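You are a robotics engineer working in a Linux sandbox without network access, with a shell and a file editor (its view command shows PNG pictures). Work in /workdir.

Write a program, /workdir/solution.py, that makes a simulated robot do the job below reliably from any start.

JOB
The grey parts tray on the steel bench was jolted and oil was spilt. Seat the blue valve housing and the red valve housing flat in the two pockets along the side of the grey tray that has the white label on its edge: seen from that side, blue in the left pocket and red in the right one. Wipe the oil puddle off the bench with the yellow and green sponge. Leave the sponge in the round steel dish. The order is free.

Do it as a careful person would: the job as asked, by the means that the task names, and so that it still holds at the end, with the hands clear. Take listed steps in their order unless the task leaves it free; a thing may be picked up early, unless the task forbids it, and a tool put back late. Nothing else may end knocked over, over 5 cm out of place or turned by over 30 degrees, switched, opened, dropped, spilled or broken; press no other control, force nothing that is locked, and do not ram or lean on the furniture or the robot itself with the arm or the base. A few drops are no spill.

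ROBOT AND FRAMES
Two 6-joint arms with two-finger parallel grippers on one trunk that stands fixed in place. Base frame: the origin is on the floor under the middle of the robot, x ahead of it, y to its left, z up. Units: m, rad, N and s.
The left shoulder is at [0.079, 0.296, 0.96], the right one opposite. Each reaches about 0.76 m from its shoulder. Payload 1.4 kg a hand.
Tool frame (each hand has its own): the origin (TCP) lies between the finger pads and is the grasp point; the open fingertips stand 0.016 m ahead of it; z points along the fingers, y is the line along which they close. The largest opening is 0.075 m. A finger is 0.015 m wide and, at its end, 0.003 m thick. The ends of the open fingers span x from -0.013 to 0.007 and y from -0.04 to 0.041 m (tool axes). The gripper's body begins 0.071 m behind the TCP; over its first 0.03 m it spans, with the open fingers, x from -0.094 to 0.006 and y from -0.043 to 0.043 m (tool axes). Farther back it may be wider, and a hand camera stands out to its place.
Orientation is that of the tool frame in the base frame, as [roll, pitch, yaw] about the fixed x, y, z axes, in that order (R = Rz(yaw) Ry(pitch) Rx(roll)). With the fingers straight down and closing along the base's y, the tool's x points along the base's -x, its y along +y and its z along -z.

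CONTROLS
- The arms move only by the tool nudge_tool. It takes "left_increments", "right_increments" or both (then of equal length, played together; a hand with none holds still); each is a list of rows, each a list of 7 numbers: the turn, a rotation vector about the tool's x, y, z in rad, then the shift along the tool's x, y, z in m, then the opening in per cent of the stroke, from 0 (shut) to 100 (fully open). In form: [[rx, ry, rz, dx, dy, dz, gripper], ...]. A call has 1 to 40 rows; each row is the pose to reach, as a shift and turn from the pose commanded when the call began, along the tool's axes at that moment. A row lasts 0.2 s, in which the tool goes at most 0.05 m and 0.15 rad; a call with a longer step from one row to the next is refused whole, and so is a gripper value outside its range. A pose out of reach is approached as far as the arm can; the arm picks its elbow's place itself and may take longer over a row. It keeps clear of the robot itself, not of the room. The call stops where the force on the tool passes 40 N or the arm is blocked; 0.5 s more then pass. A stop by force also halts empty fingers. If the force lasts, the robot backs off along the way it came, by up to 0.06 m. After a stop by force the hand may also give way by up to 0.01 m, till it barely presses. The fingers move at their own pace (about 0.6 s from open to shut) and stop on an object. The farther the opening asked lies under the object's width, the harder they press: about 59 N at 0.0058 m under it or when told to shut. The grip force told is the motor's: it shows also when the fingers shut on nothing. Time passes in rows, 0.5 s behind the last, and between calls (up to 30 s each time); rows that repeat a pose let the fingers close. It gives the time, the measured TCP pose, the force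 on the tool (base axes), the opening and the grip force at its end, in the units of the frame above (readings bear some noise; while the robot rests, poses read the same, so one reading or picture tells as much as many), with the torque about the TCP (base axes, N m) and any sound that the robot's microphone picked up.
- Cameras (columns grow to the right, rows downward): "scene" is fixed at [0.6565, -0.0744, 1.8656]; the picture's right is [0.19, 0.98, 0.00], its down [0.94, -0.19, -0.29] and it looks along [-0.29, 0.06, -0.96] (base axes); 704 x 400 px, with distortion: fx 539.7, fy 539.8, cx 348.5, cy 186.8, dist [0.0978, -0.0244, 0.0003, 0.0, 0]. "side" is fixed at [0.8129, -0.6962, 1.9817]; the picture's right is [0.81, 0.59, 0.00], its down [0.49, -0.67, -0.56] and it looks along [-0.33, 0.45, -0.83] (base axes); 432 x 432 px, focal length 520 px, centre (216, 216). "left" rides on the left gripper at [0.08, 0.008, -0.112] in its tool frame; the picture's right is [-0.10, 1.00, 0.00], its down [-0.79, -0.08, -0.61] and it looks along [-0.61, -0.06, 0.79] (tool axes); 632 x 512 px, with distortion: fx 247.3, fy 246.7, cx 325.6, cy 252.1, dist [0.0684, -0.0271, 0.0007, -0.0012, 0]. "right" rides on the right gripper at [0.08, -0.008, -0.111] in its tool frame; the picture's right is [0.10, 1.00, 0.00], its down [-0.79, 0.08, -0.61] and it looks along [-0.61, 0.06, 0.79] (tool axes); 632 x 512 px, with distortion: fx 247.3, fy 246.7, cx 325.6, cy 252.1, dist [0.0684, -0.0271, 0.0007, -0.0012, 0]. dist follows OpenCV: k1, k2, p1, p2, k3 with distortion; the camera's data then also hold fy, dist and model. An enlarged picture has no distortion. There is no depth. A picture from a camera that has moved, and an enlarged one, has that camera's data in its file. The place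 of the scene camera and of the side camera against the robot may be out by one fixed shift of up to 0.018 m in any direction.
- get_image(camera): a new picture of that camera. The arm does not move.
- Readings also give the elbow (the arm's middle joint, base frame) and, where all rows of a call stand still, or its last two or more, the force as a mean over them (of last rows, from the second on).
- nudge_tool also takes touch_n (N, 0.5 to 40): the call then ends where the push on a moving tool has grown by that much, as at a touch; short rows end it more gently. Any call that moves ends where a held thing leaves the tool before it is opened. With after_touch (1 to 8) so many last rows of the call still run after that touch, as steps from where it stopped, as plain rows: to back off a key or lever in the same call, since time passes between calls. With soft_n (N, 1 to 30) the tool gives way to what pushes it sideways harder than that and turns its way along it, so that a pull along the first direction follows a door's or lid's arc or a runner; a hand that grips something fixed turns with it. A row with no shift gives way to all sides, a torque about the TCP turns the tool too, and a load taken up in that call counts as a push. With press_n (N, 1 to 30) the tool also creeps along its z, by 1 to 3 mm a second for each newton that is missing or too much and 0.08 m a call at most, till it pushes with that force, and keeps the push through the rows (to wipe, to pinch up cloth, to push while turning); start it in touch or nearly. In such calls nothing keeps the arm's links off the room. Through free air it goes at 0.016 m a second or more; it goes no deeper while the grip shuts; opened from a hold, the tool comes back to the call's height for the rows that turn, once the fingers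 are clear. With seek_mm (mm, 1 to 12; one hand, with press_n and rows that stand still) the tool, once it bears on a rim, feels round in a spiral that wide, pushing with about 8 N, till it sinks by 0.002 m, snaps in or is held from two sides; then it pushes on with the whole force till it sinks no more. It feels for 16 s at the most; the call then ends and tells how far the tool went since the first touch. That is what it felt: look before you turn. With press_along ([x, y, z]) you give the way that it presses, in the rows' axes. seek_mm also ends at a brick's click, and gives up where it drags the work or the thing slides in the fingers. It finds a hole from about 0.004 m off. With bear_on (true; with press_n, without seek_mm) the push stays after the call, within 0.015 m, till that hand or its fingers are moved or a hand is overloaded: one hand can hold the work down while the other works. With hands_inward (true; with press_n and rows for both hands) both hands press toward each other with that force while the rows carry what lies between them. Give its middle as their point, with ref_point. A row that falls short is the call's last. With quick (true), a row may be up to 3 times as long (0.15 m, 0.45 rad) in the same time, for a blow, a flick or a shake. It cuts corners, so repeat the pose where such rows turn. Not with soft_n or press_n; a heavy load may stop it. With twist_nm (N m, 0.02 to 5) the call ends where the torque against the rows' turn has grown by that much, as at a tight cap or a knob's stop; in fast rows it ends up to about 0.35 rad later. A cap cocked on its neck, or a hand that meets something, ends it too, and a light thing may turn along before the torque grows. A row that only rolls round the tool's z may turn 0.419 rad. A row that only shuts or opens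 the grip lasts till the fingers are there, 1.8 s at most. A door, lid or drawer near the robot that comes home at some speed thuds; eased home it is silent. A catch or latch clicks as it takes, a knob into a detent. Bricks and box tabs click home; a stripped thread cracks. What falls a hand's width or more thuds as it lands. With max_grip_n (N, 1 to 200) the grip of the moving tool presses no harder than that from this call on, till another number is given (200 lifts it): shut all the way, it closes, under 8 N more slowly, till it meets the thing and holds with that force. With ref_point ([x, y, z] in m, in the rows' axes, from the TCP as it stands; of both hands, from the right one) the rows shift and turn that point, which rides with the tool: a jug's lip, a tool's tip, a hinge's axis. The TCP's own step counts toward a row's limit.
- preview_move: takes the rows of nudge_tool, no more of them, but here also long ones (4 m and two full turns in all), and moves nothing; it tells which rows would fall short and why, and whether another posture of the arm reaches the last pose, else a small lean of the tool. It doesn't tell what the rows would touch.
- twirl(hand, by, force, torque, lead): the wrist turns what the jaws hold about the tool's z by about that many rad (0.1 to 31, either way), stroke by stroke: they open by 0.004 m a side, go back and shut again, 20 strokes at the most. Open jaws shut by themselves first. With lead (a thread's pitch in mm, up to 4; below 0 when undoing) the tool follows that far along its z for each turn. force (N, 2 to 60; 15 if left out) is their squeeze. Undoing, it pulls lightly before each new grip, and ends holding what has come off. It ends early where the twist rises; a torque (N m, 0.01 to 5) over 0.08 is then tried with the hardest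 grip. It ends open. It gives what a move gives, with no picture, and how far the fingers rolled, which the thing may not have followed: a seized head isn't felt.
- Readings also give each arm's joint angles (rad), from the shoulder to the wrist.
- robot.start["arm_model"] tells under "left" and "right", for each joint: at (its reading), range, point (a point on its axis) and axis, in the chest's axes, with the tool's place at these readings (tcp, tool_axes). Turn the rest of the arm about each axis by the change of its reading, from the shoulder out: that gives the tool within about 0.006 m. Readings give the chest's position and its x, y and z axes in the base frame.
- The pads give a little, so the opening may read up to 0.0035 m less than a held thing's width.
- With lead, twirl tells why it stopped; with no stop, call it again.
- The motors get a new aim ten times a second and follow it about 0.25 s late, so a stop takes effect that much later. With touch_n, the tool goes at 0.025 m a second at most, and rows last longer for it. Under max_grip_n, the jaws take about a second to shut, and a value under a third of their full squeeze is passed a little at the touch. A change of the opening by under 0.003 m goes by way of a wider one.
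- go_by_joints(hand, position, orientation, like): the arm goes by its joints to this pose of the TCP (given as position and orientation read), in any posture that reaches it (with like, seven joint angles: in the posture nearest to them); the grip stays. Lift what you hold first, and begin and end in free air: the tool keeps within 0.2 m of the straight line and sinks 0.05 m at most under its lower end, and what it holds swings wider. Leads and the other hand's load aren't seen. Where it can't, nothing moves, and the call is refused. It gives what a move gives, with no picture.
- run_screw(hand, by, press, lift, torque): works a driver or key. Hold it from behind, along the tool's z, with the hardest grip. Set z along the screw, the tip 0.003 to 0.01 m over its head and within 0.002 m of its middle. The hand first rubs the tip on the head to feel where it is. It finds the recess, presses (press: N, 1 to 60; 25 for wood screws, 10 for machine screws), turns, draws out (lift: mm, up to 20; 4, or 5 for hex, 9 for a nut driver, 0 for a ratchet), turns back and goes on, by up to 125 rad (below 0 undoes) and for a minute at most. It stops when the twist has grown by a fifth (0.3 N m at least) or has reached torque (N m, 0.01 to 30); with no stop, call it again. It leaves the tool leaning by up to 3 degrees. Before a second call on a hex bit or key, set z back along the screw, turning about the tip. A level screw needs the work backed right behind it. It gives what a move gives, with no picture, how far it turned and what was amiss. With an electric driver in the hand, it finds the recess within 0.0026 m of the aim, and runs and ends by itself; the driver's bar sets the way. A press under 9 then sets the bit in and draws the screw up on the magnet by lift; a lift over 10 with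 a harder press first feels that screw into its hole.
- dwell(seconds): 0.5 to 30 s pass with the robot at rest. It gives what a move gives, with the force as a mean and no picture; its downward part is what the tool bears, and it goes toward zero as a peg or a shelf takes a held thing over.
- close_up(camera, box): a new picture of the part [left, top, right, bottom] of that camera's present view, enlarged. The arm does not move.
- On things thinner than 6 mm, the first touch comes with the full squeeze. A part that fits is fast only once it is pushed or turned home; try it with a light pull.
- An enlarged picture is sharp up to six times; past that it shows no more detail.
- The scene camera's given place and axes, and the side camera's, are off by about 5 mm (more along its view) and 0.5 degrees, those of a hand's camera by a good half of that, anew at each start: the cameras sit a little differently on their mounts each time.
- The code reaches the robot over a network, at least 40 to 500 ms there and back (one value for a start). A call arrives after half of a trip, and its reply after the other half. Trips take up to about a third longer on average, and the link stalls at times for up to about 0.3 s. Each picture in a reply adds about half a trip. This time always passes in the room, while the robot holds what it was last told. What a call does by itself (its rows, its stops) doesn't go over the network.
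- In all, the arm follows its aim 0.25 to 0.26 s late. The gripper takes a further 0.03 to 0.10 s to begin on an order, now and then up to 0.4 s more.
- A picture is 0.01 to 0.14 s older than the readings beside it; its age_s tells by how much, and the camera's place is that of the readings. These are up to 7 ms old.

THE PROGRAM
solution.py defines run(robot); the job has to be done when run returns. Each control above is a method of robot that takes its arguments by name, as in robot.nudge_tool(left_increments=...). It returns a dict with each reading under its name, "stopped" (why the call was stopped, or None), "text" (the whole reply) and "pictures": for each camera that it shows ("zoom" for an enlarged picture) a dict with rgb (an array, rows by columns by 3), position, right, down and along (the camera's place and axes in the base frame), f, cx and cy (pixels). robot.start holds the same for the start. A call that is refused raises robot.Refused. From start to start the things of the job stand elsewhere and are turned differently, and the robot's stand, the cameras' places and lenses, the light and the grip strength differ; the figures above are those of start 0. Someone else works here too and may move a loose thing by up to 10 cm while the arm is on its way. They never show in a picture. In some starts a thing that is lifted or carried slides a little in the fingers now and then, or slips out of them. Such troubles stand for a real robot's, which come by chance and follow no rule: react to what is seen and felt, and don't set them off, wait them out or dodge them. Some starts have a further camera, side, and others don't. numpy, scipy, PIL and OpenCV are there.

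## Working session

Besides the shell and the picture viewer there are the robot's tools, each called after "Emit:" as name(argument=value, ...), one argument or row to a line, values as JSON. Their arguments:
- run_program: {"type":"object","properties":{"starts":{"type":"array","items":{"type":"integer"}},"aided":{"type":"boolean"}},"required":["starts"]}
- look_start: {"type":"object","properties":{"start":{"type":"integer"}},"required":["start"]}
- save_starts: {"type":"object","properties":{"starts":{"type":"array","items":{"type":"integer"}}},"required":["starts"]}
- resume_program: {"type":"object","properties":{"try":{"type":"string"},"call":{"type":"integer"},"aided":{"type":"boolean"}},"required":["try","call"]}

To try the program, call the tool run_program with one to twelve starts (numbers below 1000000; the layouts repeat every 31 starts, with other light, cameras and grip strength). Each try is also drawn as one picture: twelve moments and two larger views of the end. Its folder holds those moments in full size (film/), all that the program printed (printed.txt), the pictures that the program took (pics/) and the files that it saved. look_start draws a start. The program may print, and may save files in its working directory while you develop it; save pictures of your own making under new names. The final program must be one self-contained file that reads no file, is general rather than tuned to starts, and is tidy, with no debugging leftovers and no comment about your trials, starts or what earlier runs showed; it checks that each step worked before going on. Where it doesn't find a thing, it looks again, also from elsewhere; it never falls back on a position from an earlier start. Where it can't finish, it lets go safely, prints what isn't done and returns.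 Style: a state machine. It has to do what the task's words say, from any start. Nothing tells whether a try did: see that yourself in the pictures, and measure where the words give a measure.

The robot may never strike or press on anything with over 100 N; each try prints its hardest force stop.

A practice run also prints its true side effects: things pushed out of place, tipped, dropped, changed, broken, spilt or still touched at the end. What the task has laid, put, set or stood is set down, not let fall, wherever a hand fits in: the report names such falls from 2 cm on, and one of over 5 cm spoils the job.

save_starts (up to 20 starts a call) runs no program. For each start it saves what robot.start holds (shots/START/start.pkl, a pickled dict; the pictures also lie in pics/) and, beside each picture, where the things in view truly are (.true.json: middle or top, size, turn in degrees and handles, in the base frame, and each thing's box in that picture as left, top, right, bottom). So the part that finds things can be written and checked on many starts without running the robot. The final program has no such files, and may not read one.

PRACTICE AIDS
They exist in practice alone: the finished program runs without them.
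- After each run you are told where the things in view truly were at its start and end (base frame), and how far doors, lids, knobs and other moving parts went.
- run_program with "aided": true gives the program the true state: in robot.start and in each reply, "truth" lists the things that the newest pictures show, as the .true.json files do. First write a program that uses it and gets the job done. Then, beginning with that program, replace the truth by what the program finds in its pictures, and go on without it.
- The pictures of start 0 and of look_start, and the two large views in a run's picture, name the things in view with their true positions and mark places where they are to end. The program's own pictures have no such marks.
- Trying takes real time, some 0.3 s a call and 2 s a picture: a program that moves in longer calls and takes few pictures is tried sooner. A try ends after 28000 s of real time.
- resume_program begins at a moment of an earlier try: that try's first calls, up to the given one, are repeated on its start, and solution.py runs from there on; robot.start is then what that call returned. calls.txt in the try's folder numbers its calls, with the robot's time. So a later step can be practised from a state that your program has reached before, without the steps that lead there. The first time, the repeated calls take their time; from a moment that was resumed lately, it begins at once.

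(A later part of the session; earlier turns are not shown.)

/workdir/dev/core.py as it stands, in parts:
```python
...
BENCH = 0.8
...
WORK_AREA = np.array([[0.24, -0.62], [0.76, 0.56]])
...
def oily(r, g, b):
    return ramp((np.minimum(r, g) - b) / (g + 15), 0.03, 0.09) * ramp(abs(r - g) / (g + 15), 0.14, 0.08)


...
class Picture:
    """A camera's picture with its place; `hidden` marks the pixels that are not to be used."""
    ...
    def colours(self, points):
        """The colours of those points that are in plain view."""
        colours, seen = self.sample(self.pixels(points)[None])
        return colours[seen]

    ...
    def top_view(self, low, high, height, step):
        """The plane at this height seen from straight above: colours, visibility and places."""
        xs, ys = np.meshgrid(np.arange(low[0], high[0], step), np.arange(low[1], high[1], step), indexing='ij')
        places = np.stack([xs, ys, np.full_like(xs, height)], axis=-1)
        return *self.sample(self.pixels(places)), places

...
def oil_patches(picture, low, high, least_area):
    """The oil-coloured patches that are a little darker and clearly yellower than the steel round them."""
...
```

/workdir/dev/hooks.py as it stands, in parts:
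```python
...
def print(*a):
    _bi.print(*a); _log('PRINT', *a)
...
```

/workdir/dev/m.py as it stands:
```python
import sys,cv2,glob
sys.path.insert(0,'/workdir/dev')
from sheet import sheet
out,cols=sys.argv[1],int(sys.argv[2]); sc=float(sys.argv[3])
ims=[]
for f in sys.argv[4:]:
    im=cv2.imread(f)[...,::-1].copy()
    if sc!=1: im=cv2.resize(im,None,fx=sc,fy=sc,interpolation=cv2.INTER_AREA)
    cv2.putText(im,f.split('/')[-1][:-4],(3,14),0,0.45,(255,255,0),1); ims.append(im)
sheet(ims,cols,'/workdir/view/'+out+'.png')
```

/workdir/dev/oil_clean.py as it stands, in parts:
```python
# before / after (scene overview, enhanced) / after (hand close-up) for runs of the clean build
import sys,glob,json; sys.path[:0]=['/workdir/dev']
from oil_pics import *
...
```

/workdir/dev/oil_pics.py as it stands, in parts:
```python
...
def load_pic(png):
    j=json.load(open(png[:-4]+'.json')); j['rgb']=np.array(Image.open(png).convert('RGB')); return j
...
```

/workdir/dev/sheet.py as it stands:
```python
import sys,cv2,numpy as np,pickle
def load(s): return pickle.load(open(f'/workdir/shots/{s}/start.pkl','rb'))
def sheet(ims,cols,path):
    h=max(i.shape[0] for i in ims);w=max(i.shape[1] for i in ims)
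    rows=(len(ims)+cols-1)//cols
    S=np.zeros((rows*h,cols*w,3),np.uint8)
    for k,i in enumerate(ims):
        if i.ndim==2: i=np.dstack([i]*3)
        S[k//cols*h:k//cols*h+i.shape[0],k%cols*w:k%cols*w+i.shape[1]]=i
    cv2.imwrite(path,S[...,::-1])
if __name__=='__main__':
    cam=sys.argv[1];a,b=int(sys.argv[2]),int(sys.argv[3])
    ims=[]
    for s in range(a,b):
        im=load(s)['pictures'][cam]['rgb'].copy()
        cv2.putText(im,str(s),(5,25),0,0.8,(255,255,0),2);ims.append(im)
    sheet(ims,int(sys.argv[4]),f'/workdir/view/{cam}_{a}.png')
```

Emit:
run_program(
  starts=[173,174,175,176,177,178,179,180,181,182,183,184],
  aided=false,
)

```text
start 173: the program ran to its end; ended at 216 s after 137 calls; force stops 0; side effects: none; picture: runs/034_start173/film.png
truly, at the start (base frame, m): valve housing middle [0.388, 0.166, 0.811], turned -161.0 degrees; grey tray first pocket top [0.474, 0.377, 0.808], turned -90.0 degrees; valve housing middle [0.564, 0.159, 0.811], turned -148.0 degrees; grey tray second pocket top [0.474, 0.283, 0.808], turned -90.0 degrees; sponge middle [0.48, 0.066, 0.816]; screw dish top [0.494, -0.341, 0.814], turned -62.0 degrees; part tray middle [0.51, 0.33, 0.808], turned -90.0 degrees; valve housing middle [0.546, 0.377, 0.819], turned -90.0 degrees; valve housing middle [0.546, 0.283, 0.819], turned -90.0 degrees; steel parts dish middle [0.494, -0.341, 0.821], turned -62.0 degrees
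truly, at the end (base frame, m): valve housing middle [0.476, 0.377, 0.819], turned -90.0 degrees; grey tray first pocket top [0.474, 0.377, 0.808], turned -90.0 degrees; valve housing middle [0.475, 0.281, 0.819], turned -90.0 degrees; grey tray second pocket top [0.474, 0.283, 0.808], turned -90.0 degrees; sponge middle [0.497, -0.34, 0.83]; screw dish top [0.494, -0.341, 0.814], turned -62.0 degrees; steel parts dish middle [0.494, -0.341, 0.821], turned -62.0 degrees; part tray middle [0.51, 0.33, 0.808], turned -90.0 degrees; valve housing middle [0.546, 0.377, 0.819], turned -90.0 degrees; valve housing middle [0.546, 0.283, 0.819], turned -90.0 degrees
truly, parts that move: cell lamp switch turns from 0 (shut) to 90 (open) degrees: 90 at the start, 90 to 90 on the way, 90 at the end; start button slides from 0 (shut) to 4 (open) mm: -0 at the start, -0 to -0 on the way, -0 at the end; reset button slides from 0 (shut) to 4 (open) mm: -0 at the start, -0 to -0 on the way, -0 at the end; ultrasonic bath power button slides from 0 (shut) to 2 (open) mm: -0 at the start, -0 to -0 on the way, -0 at the end
The job is done.

start 174: the program ran to its end; ended at 212 s after 128 calls; force stops 0; side effects: none; picture: runs/034_start174/film.png
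truly, at the start (base frame, m): valve housing middle [0.475, 0.08, 0.811], turned -49.0 degrees; grey tray first pocket top [0.524, 0.327, 0.808], turned -90.0 degrees; valve housing middle [0.59, 0.094, 0.811], turned -38.0 degrees; grey tray second pocket top [0.524, 0.233, 0.808], turned -90.0 degrees; sponge middle [0.469, -0.012, 0.816]; screw dish top [0.487, -0.319, 0.814], turned 89.0 degrees; steel parts dish middle [0.487, -0.319, 0.821], turned 89.0 degrees; part tray middle [0.56, 0.28, 0.808], turned -90.0 degrees; valve housing middle [0.596, 0.233, 0.819], turned -90.0 degrees; valve housing middle [0.596, 0.327, 0.819], turned -90.0 degrees
truly, at the end (base frame, m): valve housing middle [0.526, 0.327, 0.819], turned -90.0 degrees; grey tray first pocket top [0.524, 0.327, 0.808], turned -90.0 degrees; valve housing middle [0.525, 0.235, 0.819], turned -90.0 degrees; grey tray second pocket top [0.524, 0.233, 0.808], turned -90.0 degrees; sponge middle [0.489, -0.32, 0.83]; screw dish top [0.487, -0.319, 0.814], turned 89.0 degrees; steel parts dish middle [0.487, -0.319, 0.821], turned 89.0 degrees
truly, parts that move: cell lamp switch turns from 0 (shut) to 90 (open) degrees: 90 at the start, 90 to 90 on the way, 90 at the end; start button slides from 0 (shut) to 4 (open) mm: -0 at the start, -0 to -0 on the way, -0 at the end; reset button slides from 0 (shut) to 4 (open) mm: -0 at the start, -0 to -0 on the way, -0 at the end; tools drawer slides from 0 (shut) to 400 (open) mm: 0 at the start, 0 to 0 on the way, 0 at the end; spares drawer slides from 0 (shut) to 400 (open) mm: 0 at the start, 0 to 0 on the way, 0 at the end
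The job is done.

start 175: the program ran to its end; ended at 214 s after 120 calls; force stops 0; side effects: none; picture: runs/034_start175/film.png
truly, at the start (base frame, m): valve housing middle [0.341, 0.027, 0.811], turned 142.0 degrees; grey tray first pocket top [0.424, 0.277, 0.808], turned -90.0 degrees; valve housing middle [0.519, 0.068, 0.811], turned 3.0 degrees; grey tray second pocket top [0.424, 0.183, 0.808], turned -90.0 degrees; sponge middle [0.499, -0.061, 0.816]; screw dish top [0.392, -0.374, 0.814], turned -47.0 degrees; part tray middle [0.46, 0.23, 0.808], turned -90.0 degrees; valve housing middle [0.496, 0.183, 0.819], turned -90.0 degrees; valve housing middle [0.496, 0.277, 0.819], turned -90.0 degrees; steel parts dish middle [0.392, -0.374, 0.821], turned -47.0 degrees; part tray middle [0.662, 0.05, 0.808], turned -92.0 degrees
truly, at the end (base frame, m): valve housing middle [0.425, 0.279, 0.819], turned -90.0 degrees; grey tray first pocket top [0.424, 0.277, 0.808], turned -90.0 degrees; valve housing middle [0.423, 0.185, 0.819], turned -90.0 degrees; grey tray second pocket top [0.424, 0.183, 0.808], turned -90.0 degrees; sponge middle [0.395, -0.375, 0.83]; screw dish top [0.392, -0.374, 0.814], turned -47.0 degrees; steel parts dish middle [0.392, -0.374, 0.821], turned -47.0 degrees; valve housing middle [0.496, 0.277, 0.819], turned -90.0 degrees; part tray middle [0.46, 0.23, 0.808], turned -90.0 degrees; valve housing middle [0.496, 0.183, 0.819], turned -90.0 degrees; tools drawer middle [0.483, -0.449, 0.647], slid to 0.0 (shut 0.0, open 0.4); cell lamp switch middle [0.645, 0.432, 0.867], turned to 90.0 degrees (shut 0.0, open 90.0); start button middle [0.645, 0.482, 0.862], slid to -0.0 (shut 0.0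, open 0.004); reset button middle [0.645, 0.528, 0.862], slid to -0.0 (shut 0.0, open 0.004)
truly, parts that move: start button slides from 0 (shut) to 4 (open) mm: -0 at the start, -0 to -0 on the way, -0 at the end; cell lamp switch turns from 0 (shut) to 90 (open) degrees: 90 at the start, 90 to 90 on the way, 90 at the end; reset button slides from 0 (shut) to 4 (open) mm: -0 at the start, -0 to -0 on the way, -0 at the end; tools drawer slides from 0 (shut) to 400 (open) mm: 0 at the start, 0 to 0 on the way, 0 at the end; shuttle switch turns from 0 (shut) to 90 (open) degrees: 0 at the start, 0 to 0 on the way, 0 at the end; spares drawer slides from 0 (shut) to 400 (open) mm: 0 at the start, 0 to 0 on the way, 0 at the end
The job is done.

start 176: the program ran to its end; ended at 180 s after 118 calls; force stops 0; side effects: none; picture: runs/034_start176/film.png
truly, at the start (base frame, m): valve housing middle [0.431, 0.079, 0.811], turned -104.0 degrees; grey tray first pocket top [0.424, 0.277, 0.808], turned -90.0 degrees; valve housing middle [0.515, 0.043, 0.811], turned 129.0 degrees; grey tray second pocket top [0.424, 0.183, 0.808], turned -90.0 degrees; sponge middle [0.572, -0.137, 0.816]; screw dish top [0.438, -0.438, 0.814], turned -129.0 degrees; valve housing middle [0.496, 0.277, 0.819], turned -90.0 degrees; part tray middle [0.46, 0.23, 0.808], turned -90.0 degrees; steel parts dish middle [0.438, -0.438, 0.821], turned -129.0 degrees; valve housing middle [0.496, 0.183, 0.819], turned -90.0 degrees; cell lamp switch middle [0.645, 0.432, 0.867], turned to 90.0 degrees (shut 0.0, open 90.0); start button middle [0.645, 0.482, 0.862], slid to -0.0 (shut 0.0, open 0.004); reset button middle [0.645, 0.528, 0.862], slid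 to -0.0 (shut 0.0, open 0.004); code reader middle [0.674, -0.249, 0.883], turned -160.0 degrees; shuttle switch middle [0.645, 0.582, 0.867], turned to 0.0 degrees (shut 0.0, open 90.0)
truly, at the end (base frame, m): valve housing middle [0.424, 0.278, 0.819], turned -90.0 degrees; grey tray first pocket top [0.425, 0.277, 0.808], turned -90.0 degrees; valve housing middle [0.425, 0.184, 0.819], turned 90.0 degrees; grey tray second pocket top [0.425, 0.183, 0.808], turned -90.0 degrees; sponge middle [0.438, -0.439, 0.83]; screw dish top [0.438, -0.438, 0.814], turned -129.0 degrees; steel parts dish middle [0.438, -0.438, 0.821], turned -129.0 degrees; valve housing middle [0.497, 0.277, 0.819], turned -90.0 degrees; part tray middle [0.461, 0.23, 0.808], turned -90.0 degrees; valve housing middle [0.497, 0.183, 0.819], turned -90.0 degrees; tools drawer middle [0.483, -0.449, 0.647], slid to 0.0 (shut 0.0, open 0.4)
truly, parts that move: cell lamp switch turns from 0 (shut) to 90 (open) degrees: 90 at the start, 90 to 90 on the way, 90 at the end; start button slides from 0 (shut) to 4 (open) mm: -0 at the start, -0 to -0 on the way, -0 at the end; reset button slides from 0 (shut) to 4 (open) mm: -0 at the start, -0 to -0 on the way, -0 at the end; shuttle switch turns from 0 (shut) to 90 (open) degrees: 0 at the start, 0 to 0 on the way, 0 at the end; tools drawer slides from 0 (shut) to 400 (open) mm: 0 at the start, 0 to 0 on the way, 0 at the end; ultrasonic bath timer knob turns from 0 (shut) to 270 (open) degrees: 0 at the start, 0 to 0 on the way, 0 at the end
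The job is done.

start 177: the program ran to its end; ended at 295 s after 144 calls; force stops 0; side effects: none; picture: runs/034_start177/film.png
truly, at the start (base frame, m): valve housing middle [0.401, 0.16, 0.811], turned 121.0 degrees; grey tray first pocket top [0.424, 0.377, 0.808], turned -90.0 degrees; valve housing middle [0.522, 0.158, 0.811], turned -105.0 degrees; grey tray second pocket top [0.424, 0.283, 0.808], turned -90.0 degrees; sponge middle [0.53, -0.027, 0.816]; screw dish top [0.472, -0.389, 0.814], turned -52.0 degrees; valve housing middle [0.496, 0.283, 0.819], turned -90.0 degrees; part tray middle [0.46, 0.33, 0.808], turned -90.0 degrees; valve housing middle [0.496, 0.377, 0.819], turned -90.0 degrees; part tray middle [0.662, 0.15, 0.808], turned -92.0 degrees; dust plug middle [0.698, 0.209, 0.835], turned -92.0 degrees; valve housing middle [0.7, 0.196, 0.819], turned -92.0 degrees; dust plug middle [0.695, 0.115, 0.835], turned -92.0 degrees; steel parts dish middle [0.472, -0.389, 0.821], turned -52.0 degrees; code reader middle [0.674, -0.149, 0.883], turned -160.0 degrees; valve housing middle [0.696, 0.102, 0.819], turned -92.0 degrees
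truly, at the end (base frame, m): valve housing middle [0.423, 0.377, 0.819], turned -90.0 degrees; grey tray first pocket top [0.424, 0.377, 0.808], turned -90.0 degrees; valve housing middle [0.423, 0.282, 0.819], turned -90.0 degrees; grey tray second pocket top [0.424, 0.283, 0.808], turned -90.0 degrees; sponge middle [0.475, -0.387, 0.83]; screw dish top [0.472, -0.389, 0.814], turned -52.0 degrees; steel parts dish middle [0.472, -0.389, 0.821], turned -52.0 degrees; part tray middle [0.46, 0.33, 0.808], turned -90.0 degrees; valve housing middle [0.496, 0.377, 0.819], turned -90.0 degrees; valve housing middle [0.496, 0.283, 0.819], turned -90.0 degrees; cell lamp switch middle [0.645, 0.532, 0.867], turned to 90.0 degrees (shut 0.0, open 90.0); tools drawer middle [0.483, -0.349, 0.647], slid to 0.0 (shut 0.0, open 0.4)
truly, parts that move: cell lamp switch turns from 0 (shut) to 90 (open) degrees: 90 at the start, 90 to 90 on the way, 90 at the end; start button slides from 0 (shut) to 4 (open) mm: -0 at the start, -0 to -0 on the way, -0 at the end; reset button slides from 0 (shut) to 4 (open) mm: -0 at the start, -0 to -0 on the way, -0 at the end; tools drawer slides from 0 (shut) to 400 (open) mm: 0 at the start, 0 to 0 on the way, 0 at the end
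PICK: the blue housing is not in the fingers
The job is done.

start 178: the program ran to its end; ended at 318 s after 166 calls; force stops 0; side effects: none; picture: runs/034_start178/film.png
truly, at the start (base frame, m): valve housing middle [0.469, 0.169, 0.811], turned -159.0 degrees; grey tray first pocket top [0.474, 0.377, 0.808], turned -90.0 degrees; valve housing middle [0.549, 0.143, 0.811], turned 120.0 degrees; grey tray second pocket top [0.474, 0.283, 0.808], turned -90.0 degrees; sponge middle [0.435, 0.044, 0.816]; screw dish top [0.459, -0.303, 0.814], turned -126.0 degrees; part tray middle [0.51, 0.33, 0.808], turned -90.0 degrees; valve housing middle [0.546, 0.283, 0.819], turned -90.0 degrees; valve housing middle [0.546, 0.377, 0.819], turned -90.0 degrees; steel parts dish middle [0.459, -0.303, 0.821], turned -126.0 degrees; part tray middle [0.712, 0.15, 0.808], turned -92.0 degrees
truly, at the end (base frame, m): valve housing middle [0.474, 0.377, 0.819], turned -90.0 degrees; grey tray first pocket top [0.474, 0.377, 0.808], turned -90.0 degrees; valve housing middle [0.474, 0.284, 0.819], turned -89.0 degrees; grey tray second pocket top [0.474, 0.283, 0.808], turned -90.0 degrees; sponge middle [0.459, -0.304, 0.83]; screw dish top [0.459, -0.303, 0.814], turned -126.0 degrees; steel parts dish middle [0.459, -0.303, 0.821], turned -126.0 degrees; part tray middle [0.51, 0.33, 0.808], turned -90.0 degrees; valve housing middle [0.546, 0.377, 0.819], turned -90.0 degrees; valve housing middle [0.546, 0.283, 0.819], turned -90.0 degrees
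truly, parts that move: cell lamp switch turns from 0 (shut) to 90 (open) degrees: 90 at the start, 90 to 90 on the way, 90 at the end; start button slides from 0 (shut) to 4 (open) mm: -0 at the start, -0 to -0 on the way, -0 at the end; reset button slides from 0 (shut) to 4 (open) mm: -0 at the start, -0 to -0 on the way, -0 at the end; tools drawer slides from 0 (shut) to 400 (open) mm: 0 at the start, 0 to 0 on the way, 0 at the end; spares drawer slides from 0 (shut) to 400 (open) mm: 0 at the start, 0 to 0 on the way, 0 at the end
The job is done.

start 179: the program ran to its end; ended at 251 s after 123 calls; force stops 0; side effects: none; picture: runs/034_start179/film.png
truly, at the start (base frame, m): valve housing middle [0.334, 0.143, 0.811], turned -85.0 degrees; grey tray first pocket top [0.424, 0.377, 0.808], turned -90.0 degrees; valve housing middle [0.515, 0.142, 0.811], turned -157.0 degrees; grey tray second pocket top [0.424, 0.283, 0.808], turned -90.0 degrees; sponge middle [0.488, 0.03, 0.816]; screw dish top [0.418, -0.386, 0.814], turned 158.0 degrees; valve housing middle [0.496, 0.283, 0.819], turned -90.0 degrees; part tray middle [0.46, 0.33, 0.808], turned -90.0 degrees; valve housing middle [0.496, 0.377, 0.819], turned -90.0 degrees; steel parts dish middle [0.418, -0.386, 0.821], turned 158.0 degrees; part tray middle [0.662, 0.15, 0.808], turned -92.0 degrees; code reader middle [0.674, -0.149, 0.883], turned -160.0 degrees; dust plug middle [0.695, 0.115, 0.835], turned -92.0 degrees; dust plug middle [0.698, 0.209, 0.835], turned -92.0 degrees; valve housing middle [0.696, 0.102, 0.819], turned -92.0 degrees; valve housing middle [0.7, 0.196, 0.819], turned -92.0 degrees
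truly, at the end (base frame, m): valve housing middle [0.423, 0.377, 0.819], turned -90.0 degrees; grey tray first pocket top [0.424, 0.377, 0.808], turned -90.0 degrees; valve housing middle [0.424, 0.282, 0.819], turned -90.0 degrees; grey tray second pocket top [0.424, 0.283, 0.808], turned -90.0 degrees; sponge middle [0.418, -0.384, 0.83]; screw dish top [0.418, -0.386, 0.814], turned 158.0 degrees; steel parts dish middle [0.418, -0.386, 0.821], turned 158.0 degrees; part tray middle [0.46, 0.33, 0.808], turned -90.0 degrees; valve housing middle [0.496, 0.377, 0.819], turned -90.0 degrees; valve housing middle [0.496, 0.283, 0.819], turned -90.0 degrees; cell lamp switch middle [0.645, 0.532, 0.867], turned to 90.0 degrees (shut 0.0, open 90.0)
truly, parts that move: cell lamp switch turns from 0 (shut) to 90 (open) degrees: 90 at the start, 90 to 90 on the way, 90 at the end; start button slides from 0 (shut) to 4 (open) mm: -0 at the start, -0 to -0 on the way, -0 at the end; reset button slides from 0 (shut) to 4 (open) mm: -0 at the start, -0 to -0 on the way, -0 at the end; shuttle switch turns from 0 (shut) to 90 (open) degrees: 0 at the start, 0 to 0 on the way, 0 at the end; test button slides from 0 (shut) to 4 (open) mm: -0 at the start, -0 to -0 on the way, -0 at the end; tools drawer slides from 0 (shut) to 400 (open) mm: 0 at the start, 0 to 0 on the way, 0 at the end; spares drawer slides from 0 (shut) to 400 (open) mm: 0 at the start, 0 to 0 on the way, 0 at the end
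The job is done.

start 180: the program ran to its end; ended at 205 s after 131 calls; force stops 0; side effects: none; picture: runs/034_start180/film.png
truly, at the start (base frame, m): valve housing middle [0.352, 0.095, 0.811], turned -15.0 degrees; grey tray first pocket top [0.424, 0.327, 0.808], turned -90.0 degrees; valve housing middle [0.528, 0.093, 0.811], turned -66.0 degrees; grey tray second pocket top [0.424, 0.233, 0.808], turned -90.0 degrees; sponge middle [0.519, -0.023, 0.816]; screw dish top [0.408, -0.361, 0.814], turned -158.0 degrees; part tray middle [0.46, 0.28, 0.808], turned -90.0 degrees; valve housing middle [0.496, 0.233, 0.819], turned -90.0 degrees; valve housing middle [0.496, 0.327, 0.819], turned -90.0 degrees; steel parts dish middle [0.408, -0.361, 0.821], turned -158.0 degrees; part tray middle [0.662, 0.1, 0.808], turned -92.0 degrees; code reader middle [0.674, -0.199, 0.883], turned -160.0 degrees; dust plug middle [0.698, 0.159, 0.835], turned -92.0 degrees
truly, at the end (base frame, m): valve housing middle [0.424, 0.328, 0.819], turned -90.0 degrees; grey tray first pocket top [0.424, 0.327, 0.808], turned -90.0 degrees; valve housing middle [0.424, 0.233, 0.819], turned -90.0 degrees; grey tray second pocket top [0.424, 0.233, 0.808], turned -90.0 degrees; sponge middle [0.412, -0.361, 0.83]; screw dish top [0.408, -0.361, 0.814], turned -158.0 degrees; steel parts dish middle [0.408, -0.361, 0.821], turned -158.0 degrees; valve housing middle [0.496, 0.327, 0.819], turned -90.0 degrees; part tray middle [0.46, 0.28, 0.808], turned -90.0 degrees; valve housing middle [0.496, 0.233, 0.819], turned -90.0 degrees
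truly, parts that move: tools drawer slides from 0 (shut) to 400 (open) mm: 0 at the start, 0 to 0 on the way, 0 at the end; cell lamp switch turns from 0 (shut) to 90 (open) degrees: 90 at the start, 90 to 90 on the way, 90 at the end; start button slides from 0 (shut) to 4 (open) mm: -0 at the start, -0 to -0 on the way, -0 at the end; reset button slides from 0 (shut) to 4 (open) mm: -0 at the start, -0 to -0 on the way, -0 at the end; spares drawer slides from 0 (shut) to 400 (open) mm: 0 at the start, 0 to 0 on the way, 0 at the end
APPROACH: the red housing is not where it was seen before
The job is done.

start 181: the program ran to its end; ended at 234 s after 139 calls; force stops 0; side effects: none; picture: runs/034_start181/film.png
truly, at the start (base frame, m): valve housing middle [0.395, 0.135, 0.811], turned 54.0 degrees; grey tray first pocket top [0.474, 0.377, 0.808], turned -90.0 degrees; valve housing middle [0.562, 0.176, 0.811], turned 119.0 degrees; grey tray second pocket top [0.474, 0.283, 0.808], turned -90.0 degrees; sponge middle [0.527, 0.029, 0.816]; screw dish top [0.475, -0.319, 0.814], turned -147.0 degrees; part tray middle [0.51, 0.33, 0.808], turned -90.0 degrees; valve housing middle [0.546, 0.283, 0.819], turned -90.0 degrees; valve housing middle [0.546, 0.377, 0.819], turned -90.0 degrees; steel parts dish middle [0.475, -0.319, 0.821], turned -147.0 degrees; part tray middle [0.712, 0.15, 0.808], turned -92.0 degrees
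truly, at the end (base frame, m): valve housing middle [0.474, 0.377, 0.819], turned -90.0 degrees; grey tray first pocket top [0.474, 0.377, 0.808], turned -90.0 degrees; valve housing middle [0.475, 0.282, 0.819], turned -90.0 degrees; grey tray second pocket top [0.474, 0.283, 0.808], turned -90.0 degrees; sponge middle [0.476, -0.32, 0.83]; screw dish top [0.475, -0.319, 0.814], turned -147.0 degrees; steel parts dish middle [0.475, -0.319, 0.821], turned -147.0 degrees; part tray middle [0.51, 0.33, 0.808], turned -90.0 degrees; valve housing middle [0.546, 0.377, 0.819], turned -90.0 degrees; valve housing middle [0.546, 0.283, 0.819], turned -90.0 degrees
truly, parts that move: cell lamp switch turns from 0 (shut) to 90 (open) degrees: 90 at the start, 90 to 90 on the way, 90 at the end; start button slides from 0 (shut) to 4 (open) mm: -0 at the start, -0 to -0 on the way, -0 at the end; reset button slides from 0 (shut) to 4 (open) mm: -0 at the start, -0 to -0 on the way, -0 at the end; tools drawer slides from 0 (shut) to 400 (open) mm: 0 at the start, 0 to 0 on the way, 0 at the end; spares drawer slides from 0 (shut) to 400 (open) mm: 0 at the start, 0 to 0 on the way, 0 at the end
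The job is done.

start 182: the program ran to its end; ended at 182 s after 124 calls; force stops 0; side effects: none; picture: runs/034_start182/film.png
truly, at the start (base frame, m): valve housing middle [0.392, 0.104, 0.811], turned 56.0 degrees; grey tray first pocket top [0.424, 0.327, 0.808], turned -90.0 degrees; valve housing middle [0.502, 0.087, 0.811], turned -67.0 degrees; grey tray second pocket top [0.424, 0.233, 0.808], turned -90.0 degrees; sponge middle [0.402, -0.02, 0.816]; screw dish top [0.436, -0.301, 0.814], turned 65.0 degrees; part tray middle [0.46, 0.28, 0.808], turned -90.0 degrees; valve housing middle [0.496, 0.233, 0.819], turned -90.0 degrees; valve housing middle [0.496, 0.327, 0.819], turned -90.0 degrees; steel parts dish middle [0.436, -0.301, 0.821], turned 65.0 degrees; part tray middle [0.662, 0.1, 0.808], turned -92.0 degrees; code reader middle [0.674, -0.199, 0.883], turned -160.0 degrees; dust plug middle [0.698, 0.159, 0.835], turned -92.0 degrees
truly, at the end (base frame, m): valve housing middle [0.422, 0.328, 0.819], turned -90.0 degrees; grey tray first pocket top [0.424, 0.327, 0.808], turned -90.0 degrees; valve housing middle [0.423, 0.233, 0.819], turned -90.0 degrees; grey tray second pocket top [0.424, 0.233, 0.808], turned -90.0 degrees; sponge middle [0.439, -0.303, 0.83]; screw dish top [0.436, -0.301, 0.814], turned 65.0 degrees; steel parts dish middle [0.436, -0.301, 0.821], turned 65.0 degrees; valve housing middle [0.496, 0.327, 0.819], turned -90.0 degrees; part tray middle [0.46, 0.28, 0.808], turned -90.0 degrees; valve housing middle [0.496, 0.233, 0.819], turned -90.0 degrees; cell lamp switch middle [0.645, 0.482, 0.867], turned to 90.0 degrees (shut 0.0, open 90.0); start button middle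 [0.645, 0.532, 0.862], slid to -0.0 (shut 0.0, open 0.004); reset button middle [0.645, 0.578, 0.862], slid to -0.0 (shut 0.0, open 0.004); tools drawer middle [0.483, -0.399, 0.647], slid to 0.0 (shut 0.0, open 0.4); shuttle switch middle [0.645, 0.632, 0.867], turned to 0.0 degrees (shut 0.0, open 90.0)
truly, parts that move: cell lamp switch turns from 0 (shut) to 90 (open) degrees: 90 at the start, 90 to 90 on the way, 90 at the end; start button slides from 0 (shut) to 4 (open) mm: -0 at the start, -0 to -0 on the way, -0 at the end; reset button slides from 0 (shut) to 4 (open) mm: -0 at the start, -0 to -0 on the way, -0 at the end; shuttle switch turns from 0 (shut) to 90 (open) degrees: 0 at the start, 0 to 0 on the way, 0 at the end; tools drawer slides from 0 (shut) to 400 (open) mm: 0 at the start, 0 to 0 on the way, 0 at the end
The job is done.

start 183: the program ran to its end; ended at 191 s after 120 calls; force stops 0; side effects: none; picture: runs/034_start183/film.png
truly, at the start (base frame, m): valve housing middle [0.441, 0.11, 0.811], turned -175.0 degrees; grey tray first pocket top [0.424, 0.327, 0.808], turned -90.0 degrees; valve housing middle [0.5, 0.11, 0.811], turned -90.0 degrees; grey tray second pocket top [0.424, 0.233, 0.808], turned -90.0 degrees; sponge middle [0.518, -0.034, 0.816]; screw dish top [0.399, -0.363, 0.814], turned 89.0 degrees; part tray middle [0.46, 0.28, 0.808], turned -90.0 degrees; valve housing middle [0.496, 0.233, 0.819], turned -90.0 degrees; valve housing middle [0.496, 0.327, 0.819], turned -90.0 degrees; steel parts dish middle [0.399, -0.363, 0.821], turned 89.0 degrees; part tray middle [0.662, 0.1, 0.808], turned -92.0 degrees; code reader middle [0.674, -0.199, 0.883], turned -160.0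 degrees; dust plug middle [0.698, 0.159, 0.835], turned -92.0 degrees
truly, at the end (base frame, m): valve housing middle [0.422, 0.328, 0.819], turned -90.0 degrees; grey tray first pocket top [0.424, 0.327, 0.808], turned -90.0 degrees; valve housing middle [0.426, 0.235, 0.819], turned -89.0 degrees; grey tray second pocket top [0.424, 0.233, 0.808], turned -90.0 degrees; sponge middle [0.399, -0.364, 0.83]; screw dish top [0.399, -0.363, 0.814], turned 89.0 degrees; steel parts dish middle [0.399, -0.363, 0.821], turned 89.0 degrees; valve housing middle [0.496, 0.327, 0.819], turned -90.0 degrees; part tray middle [0.46, 0.28, 0.808], turned -90.0 degrees; valve housing middle [0.496, 0.233, 0.819], turned -90.0 degrees; tools drawer middle [0.483, -0.399, 0.647], slid to 0.0 (shut 0.0, open 0.4); cell lamp switch middle [0.645, 0.482, 0.867], turned to 90.0 degrees (shut 0.0, open 90.0); start button middle [0.645, 0.532, 0.862], slid to -0.0 (shut 0.0, open 0.004); reset button middle [0.645, 0.578, 0.862], slid to -0.0 (shut 0.0, open 0.004)
truly, parts that move: tools drawer slides from 0 (shut) to 400 (open) mm: 0 at the start, 0 to 0 on the way, 0 at the end; cell lamp switch turns from 0 (shut) to 90 (open) degrees: 90 at the start, 90 to 90 on the way, 90 at the end; start button slides from 0 (shut) to 4 (open) mm: -0 at the start, -0 to -0 on the way, -0 at the end; reset button slides from 0 (shut) to 4 (open) mm: -0 at the start, -0 to -0 on the way, -0 at the end; test button slides from 0 (shut) to 4 (open) mm: -0 at the start, -0 to -0 on the way, -0 at the end; spares drawer slides from 0 (shut) to 400 (open) mm: 0 at the start, 0 to 0 on the way, 0 at the end
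The job is done.

start 184: the program ran to its end; ended at 188 s after 115 calls; force stops 0; side effects: none; picture: runs/034_start184/film.png
truly, at the start (base frame, m): valve housing middle [0.389, 0.076, 0.811], turned -80.0 degrees; grey tray first pocket top [0.424, 0.277, 0.808], turned -90.0 degrees; valve housing middle [0.541, 0.043, 0.811], turned -114.0 degrees; grey tray second pocket top [0.424, 0.183, 0.808], turned -90.0 degrees; sponge middle [0.414, -0.031, 0.816]; screw dish top [0.451, -0.487, 0.814], turned 100.0 degrees; valve housing middle [0.496, 0.277, 0.819], turned -90.0 degrees; part tray middle [0.46, 0.23, 0.808], turned -90.0 degrees; valve housing middle [0.496, 0.183, 0.819], turned -90.0 degrees; cell lamp switch middle [0.645, 0.432, 0.867], turned to 90.0 degrees (shut 0.0, open 90.0); start button middle [0.645, 0.482, 0.862], slid to -0.0 (shut 0.0, open 0.004); code reader middle [0.674, -0.249, 0.883], turned -160.0 degrees; reset button middle [0.645, 0.528, 0.862], slid to -0.0 (shut 0.0, open 0.004); steel parts dish middle [0.451, -0.487, 0.821], turned 100.0 degrees; shuttle switch middle [0.645, 0.582, 0.867], turned to 0.0 degrees (shut 0.0, open 90.0); bench emergency stop middle [0.653, 0.645, 0.899], slid to 0.0 (shut 0.0, open 0.007)
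truly, at the end (base frame, m): valve housing middle [0.423, 0.278, 0.819], turned -90.0 degrees; grey tray first pocket top [0.424, 0.276, 0.808], turned -90.0 degrees; valve housing middle [0.424, 0.182, 0.819], turned -90.0 degrees; grey tray second pocket top [0.424, 0.182, 0.808], turned -90.0 degrees; sponge middle [0.455, -0.488, 0.83]; screw dish top [0.451, -0.487, 0.814], turned 100.0 degrees; steel parts dish middle [0.451, -0.487, 0.821], turned 100.0 degrees; valve housing middle [0.496, 0.277, 0.819], turned -90.0 degrees; part tray middle [0.46, 0.229, 0.808], turned -90.0 degrees; tools drawer middle [0.483, -0.449, 0.647], slid to 0.0 (shut 0.0, open 0.4); valve housing middle [0.496, 0.182, 0.819], turned -90.0 degrees; start button middle [0.645, 0.482, 0.862], slid to -0.0 (shut 0.0, open 0.004); cell lamp switch middle [0.645, 0.432, 0.867], turned to 90.0 degrees (shut 0.0, open 90.0)
truly, parts that move: cell lamp switch turns from 0 (shut) to 90 (open) degrees: 90 at the start, 90 to 90 on the way, 90 at the end; start button slides from 0 (shut) to 4 (open) mm: -0 at the start, -0 to -0 on the way, -0 at the end; reset button slides from 0 (shut) to 4 (open) mm: -0 at the start, -0 to -0 on the way, -0 at the end; shuttle switch turns from 0 (shut) to 90 (open) degrees: 0 at the start, 0 to 0 on the way, 0 at the end; bench emergency stop slides from 0 (shut) to 7 (open) mm: 0 at the start, 0 to 0 on the way, 0 at the end; tools drawer slides from 0 (shut) to 400 (open) mm: 0 at the start, 0 to 0 on the way, 0 at the end; spares drawer slides from 0 (shut) to 400 (open) mm: 0 at the start, 0 to 0 on the way, 0 at the end
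The job is done.
```

```bash
cd /workdir && python3 dev/oil_clean.py $(ls runs | grep ^034_) && cat > dev/ends.py <<'EOF'
import glob,sys
sys.path[:0]=['/workdir/dev']
from oil_pics import *
ims=[]
for run in sys.argv[1:]:
    f=sorted(glob.glob(f'/workdir/runs/{run}/pics/*_scene.png'))[-1]
    p=Picture(load_pic(f)); v,seen,_=p.top_view((0.3,-0.6),(0.66,0.47),BENCH,0.0025)
    im=np.clip(v,0,255).astype(np.uint8)[::-1,::-1].copy(); cv2.putText(im,run.split('start')[1],(3,14),0,.5,(255,0,0),2); ims.append(im)
while len(ims)%3: ims.append(0*ims[0])
cv2.imwrite('/workdir/view/ends.png',np.vstack([np.hstack(ims[i:i+3]) for i in range(0,len(ims),3)])[...,::-1])
EOF
python3 dev/ends.py $(ls runs | grep ^034_); for s in 177 178; do echo $s: $(ls runs/034_start$s/pics | grep png | sed 's/.png//' | tr '\n' ' '); done
```

```text
177: 000_left 000_right 000_scene 000_side 004_scene 005_zoom 006_zoom 007_zoom 008_zoom 010_zoom 011_zoom 014_left 015_zoom 018_left 020_zoom 023_zoom 032_scene 033_zoom 036_left 038_zoom 041_zoom 044_zoom 049_left 052_zoom 054_zoom 058_zoom 062_scene 066_left 068_zoom 071_zoom 074_zoom 081_left 083_zoom 086_zoom 089_zoom 093_scene 098_right 103_zoom 106_zoom 109_zoom 115_scene 117_right 119_zoom 124_zoom 160_zoom 163_right 171_zoom 174_scene 175_zoom
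178: 000_left 000_right 000_scene 000_side 004_scene 005_zoom 006_zoom 007_zoom 008_zoom 010_zoom 011_zoom 015_left 016_zoom 019_left 021_zoom 025_zoom 029_zoom 033_left 039_zoom 042_zoom 045_zoom 049_scene 053_left 055_zoom 059_zoom 063_zoom 069_left 075_zoom 078_zoom 080_zoom 084_zoom 087_scene 091_right 093_zoom 098_zoom 143_zoom 145_right 154_zoom 156_scene 158_right 160_zoom 165_zoom 185_zoom 187_right 196_zoom 198_scene
```

View /workdir/view/oil2.png

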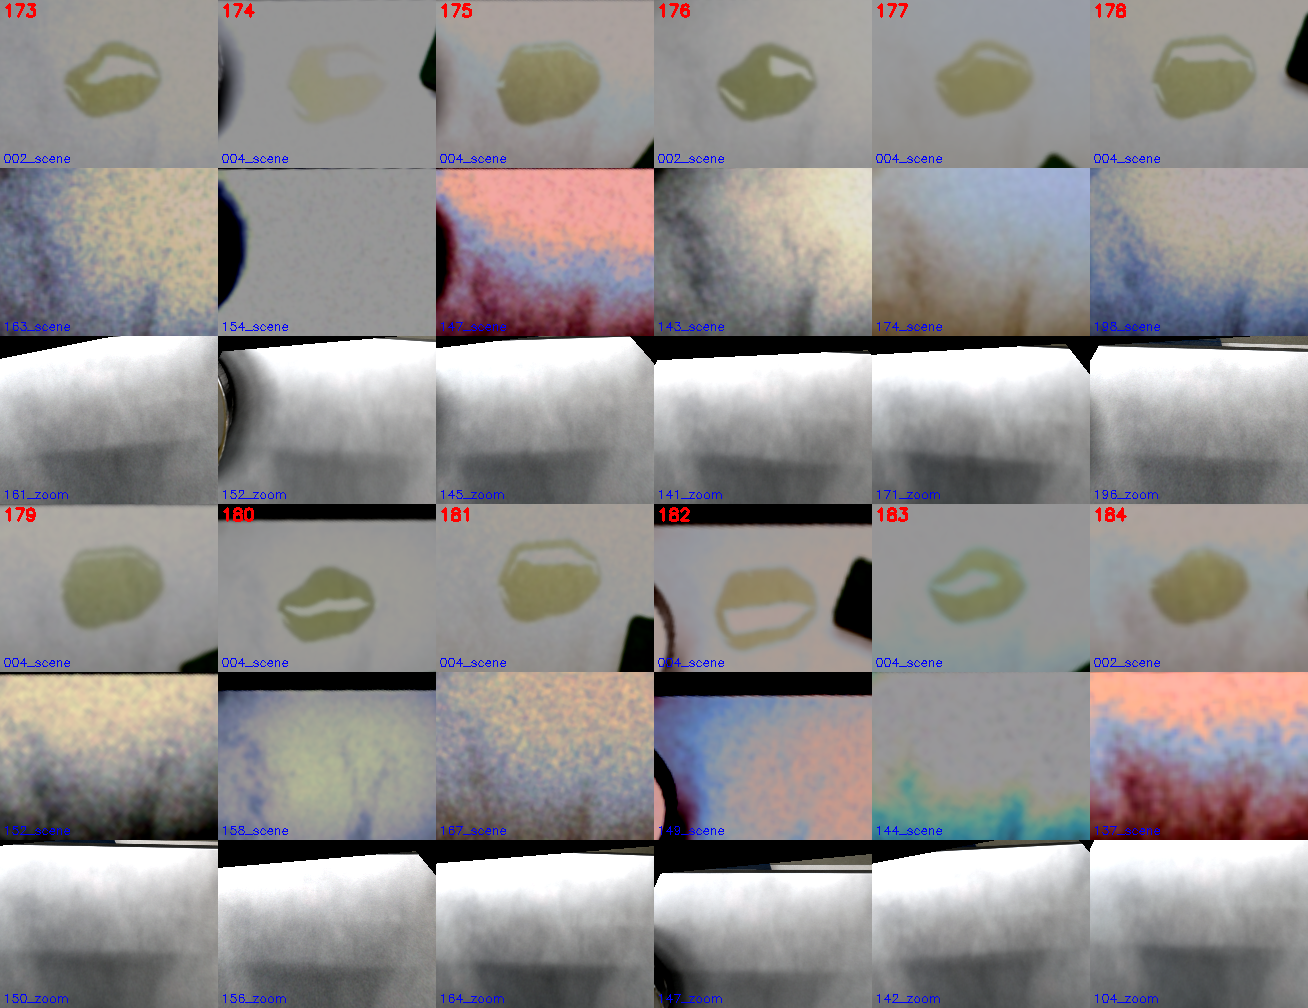

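View /workdir/view/ends.png

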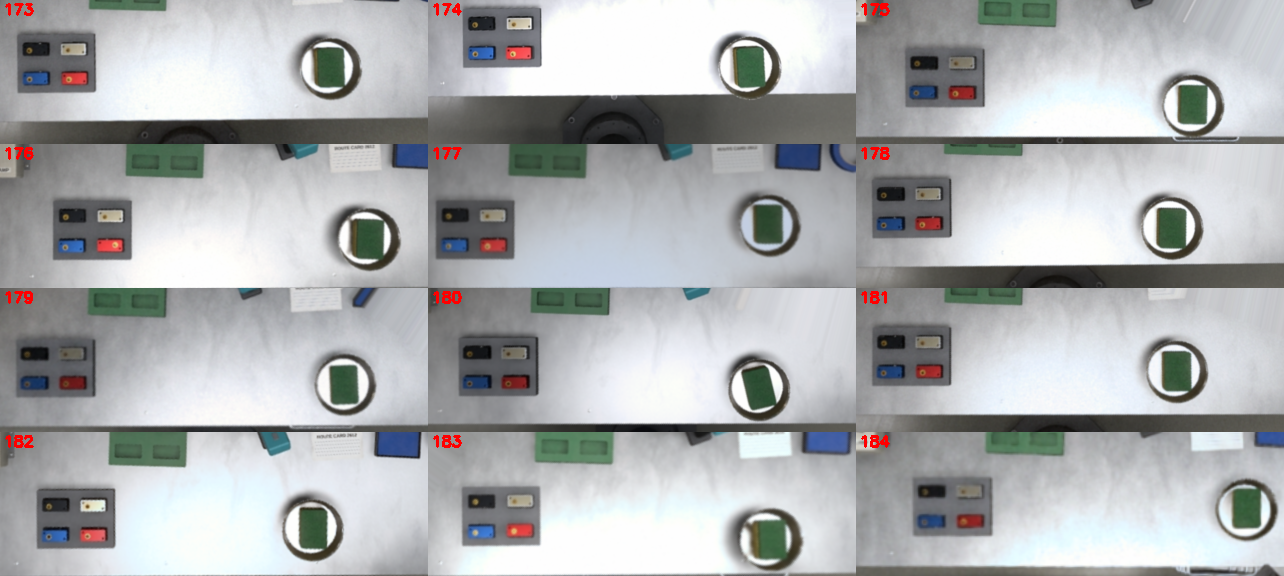

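```bash
cd /workdir && python3 dev/m.py s178 3 0.7 runs/034_start178/pics/143_zoom.png runs/034_start178/pics/154_zoom.png runs/034_start178/pics/196_zoom.png runs/034_start177/pics/023_zoom.png runs/034_start177/pics/033_zoom.png runs/034_start177/pics/036_left.png; sed -n 14,28p runs/034_start177/calls.txt | tr '\n' ';'
```

```text
14 30.6 s get_image;15 33.3 s nudge_tool;16 33.8 s close_up;17 35.9 s nudge_tool;18 36.4 s close_up;19 38.4 s nudge_tool;20 40.2 s nudge_tool;21 41.4 s nudge_tool;22 43.2 s nudge_tool;23 47.8 s nudge_tool;24 49.1 s nudge_tool;25 49.6 s get_image;26 51.5 s close_up;27 60.2 s nudge_tool;28 60.7 s get_image;
```

View /workdir/view/s178.png

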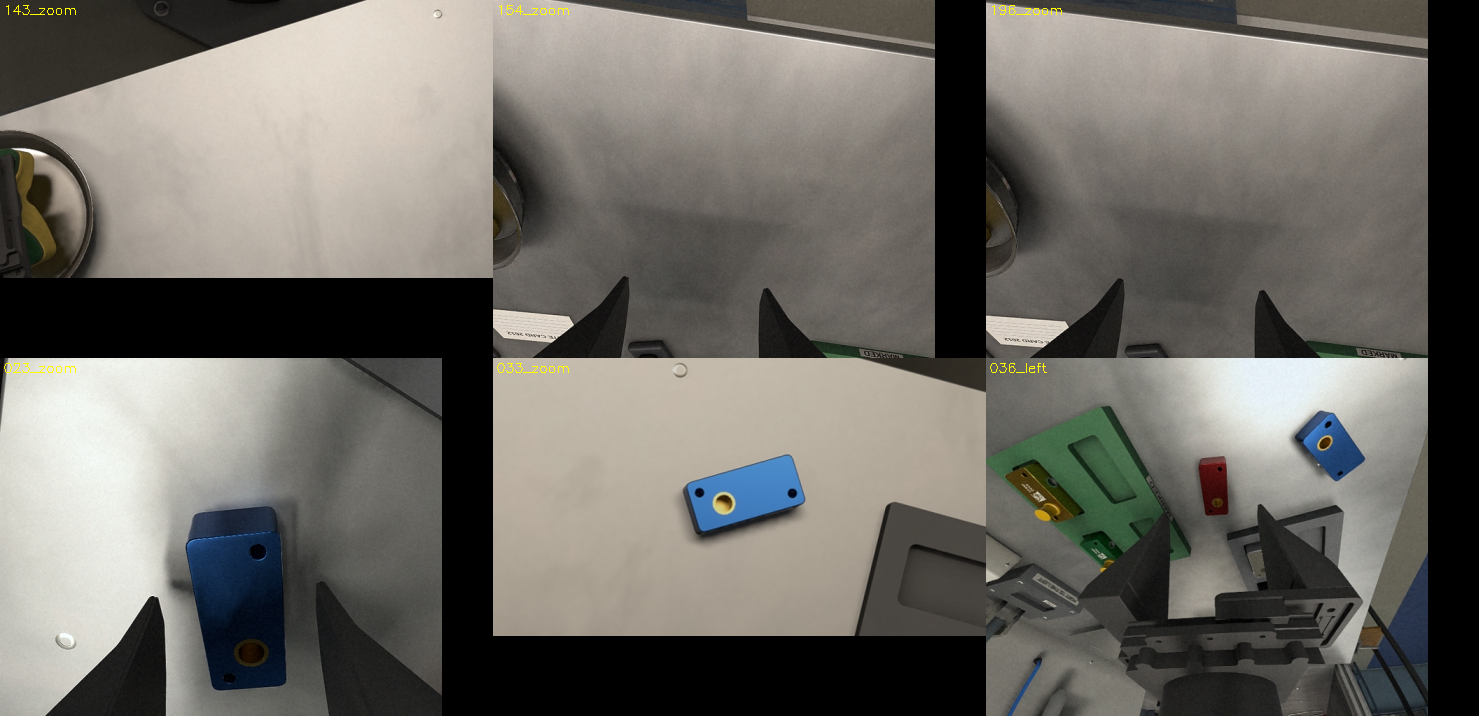

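```bash
cd /workdir && cat > dev/t_178.py <<'EOF'
import sys; sys.path[:0]=['/workdir/dev']
from oil_pics import *
R='/workdir/runs/034_start178/pics/'
first=Picture(load_pic(R+'004_scene.png')); oil=oil_patches(first,*WORK_AREA,0.0008)[0]; print(len(oil),oil.min(0),oil.max(0))
ims=[]
for f in ('154_zoom','196_zoom'):
    p=Picture(load_pic(R+f+'.png')); low,high=oil[:,:2].min(0)-0.08,oil[:,:2].max(0)+0.08
    r=oil_patches(p,low,high,2e-5); print(f,[(len(q),q.mean(0).round(3).tolist(),np.median(p.colours(q),axis=0).round(0).tolist()) for q in r])
    v,seen,_=p.top_view(low,high,BENCH,0.0006); m=oily(*cv2.GaussianBlur(v,(0,0),2.5).transpose(2,0,1))
    im=np.clip(v*1.4,0,255).astype(np.uint8); im[~seen]=0
    for q in r:
        for u in q: cv2.circle(im,(int((u[1]-low[1])/0.0006),int((u[0]-low[0])/0.0006)),2,(255,0,255),-1)
    ims.append(np.vstack([im,np.repeat((m*seen*255).astype(np.uint8)[...,None],3,2)]))
cv2.imwrite('/workdir/view/t178.png',np.hstack(ims)[...,::-1])
EOF
python3 dev/t_178.py; ls runs/034_start178/film; sed -n 118,166p runs/034_start178/calls.txt | tr '\n' ';'
```

```text
1038 [ 0.418 -0.146  0.8  ] [ 0.48 -0.05  0.8 ]
154_zoom []
196_zoom []
00_0s.png
01_14s.png
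02_39s.png
03_55s.png
04_77s.png
05_99s.png
06_125s.png
07_153s.png
08_191s.png
09_231s.png
10_286s.png
11_318s.png
118 221.0 s get_image;119 222.9 s nudge_tool;120 224.0 s nudge_tool;121 226.0 s nudge_tool;122 227.6 s nudge_tool;123 229.3 s nudge_tool;124 231.5 s nudge_tool;125 234.1 s nudge_tool;126 234.5 s close_up;127 238.8 s nudge_tool;128 239.3 s get_image;129 243.4 s nudge_tool;130 243.9 s get_image;131 246.4 s nudge_tool;132 246.9 s close_up;133 249.3 s nudge_tool;134 253.3 s nudge_tool;135 255.2 s nudge_tool;136 255.6 s close_up;137 257.3 s nudge_tool;138 260.8 s nudge_tool;139 262.6 s nudge_tool;140 264.1 s nudge_tool;141 271.6 s nudge_tool;142 273.2 s nudge_tool;143 274.6 s nudge_tool;144 275.8 s nudge_tool;145 277.0 s nudge_tool;146 278.7 s nudge_tool;147 286.1 s nudge_tool;148 287.8 s nudge_tool;149 289.2 s nudge_tool;150 290.4 s nudge_tool;151 291.6 s nudge_tool;152 293.2 s nudge_tool;153 296.6 s nudge_tool;154 297.2 s close_up;155 298.6 s nudge_tool;156 299.1 s get_image;157 300.7 s nudge_tool;158 301.9 s nudge_tool;159 303.9 s nudge_tool;160 305.3 s nudge_tool;161 307.1 s nudge_tool;162 309.3 s nudge_tool;163 311.9 s nudge_tool;164 312.4 s close_up;165 316.7 s nudge_tool;166 317.1 s get_image;
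```

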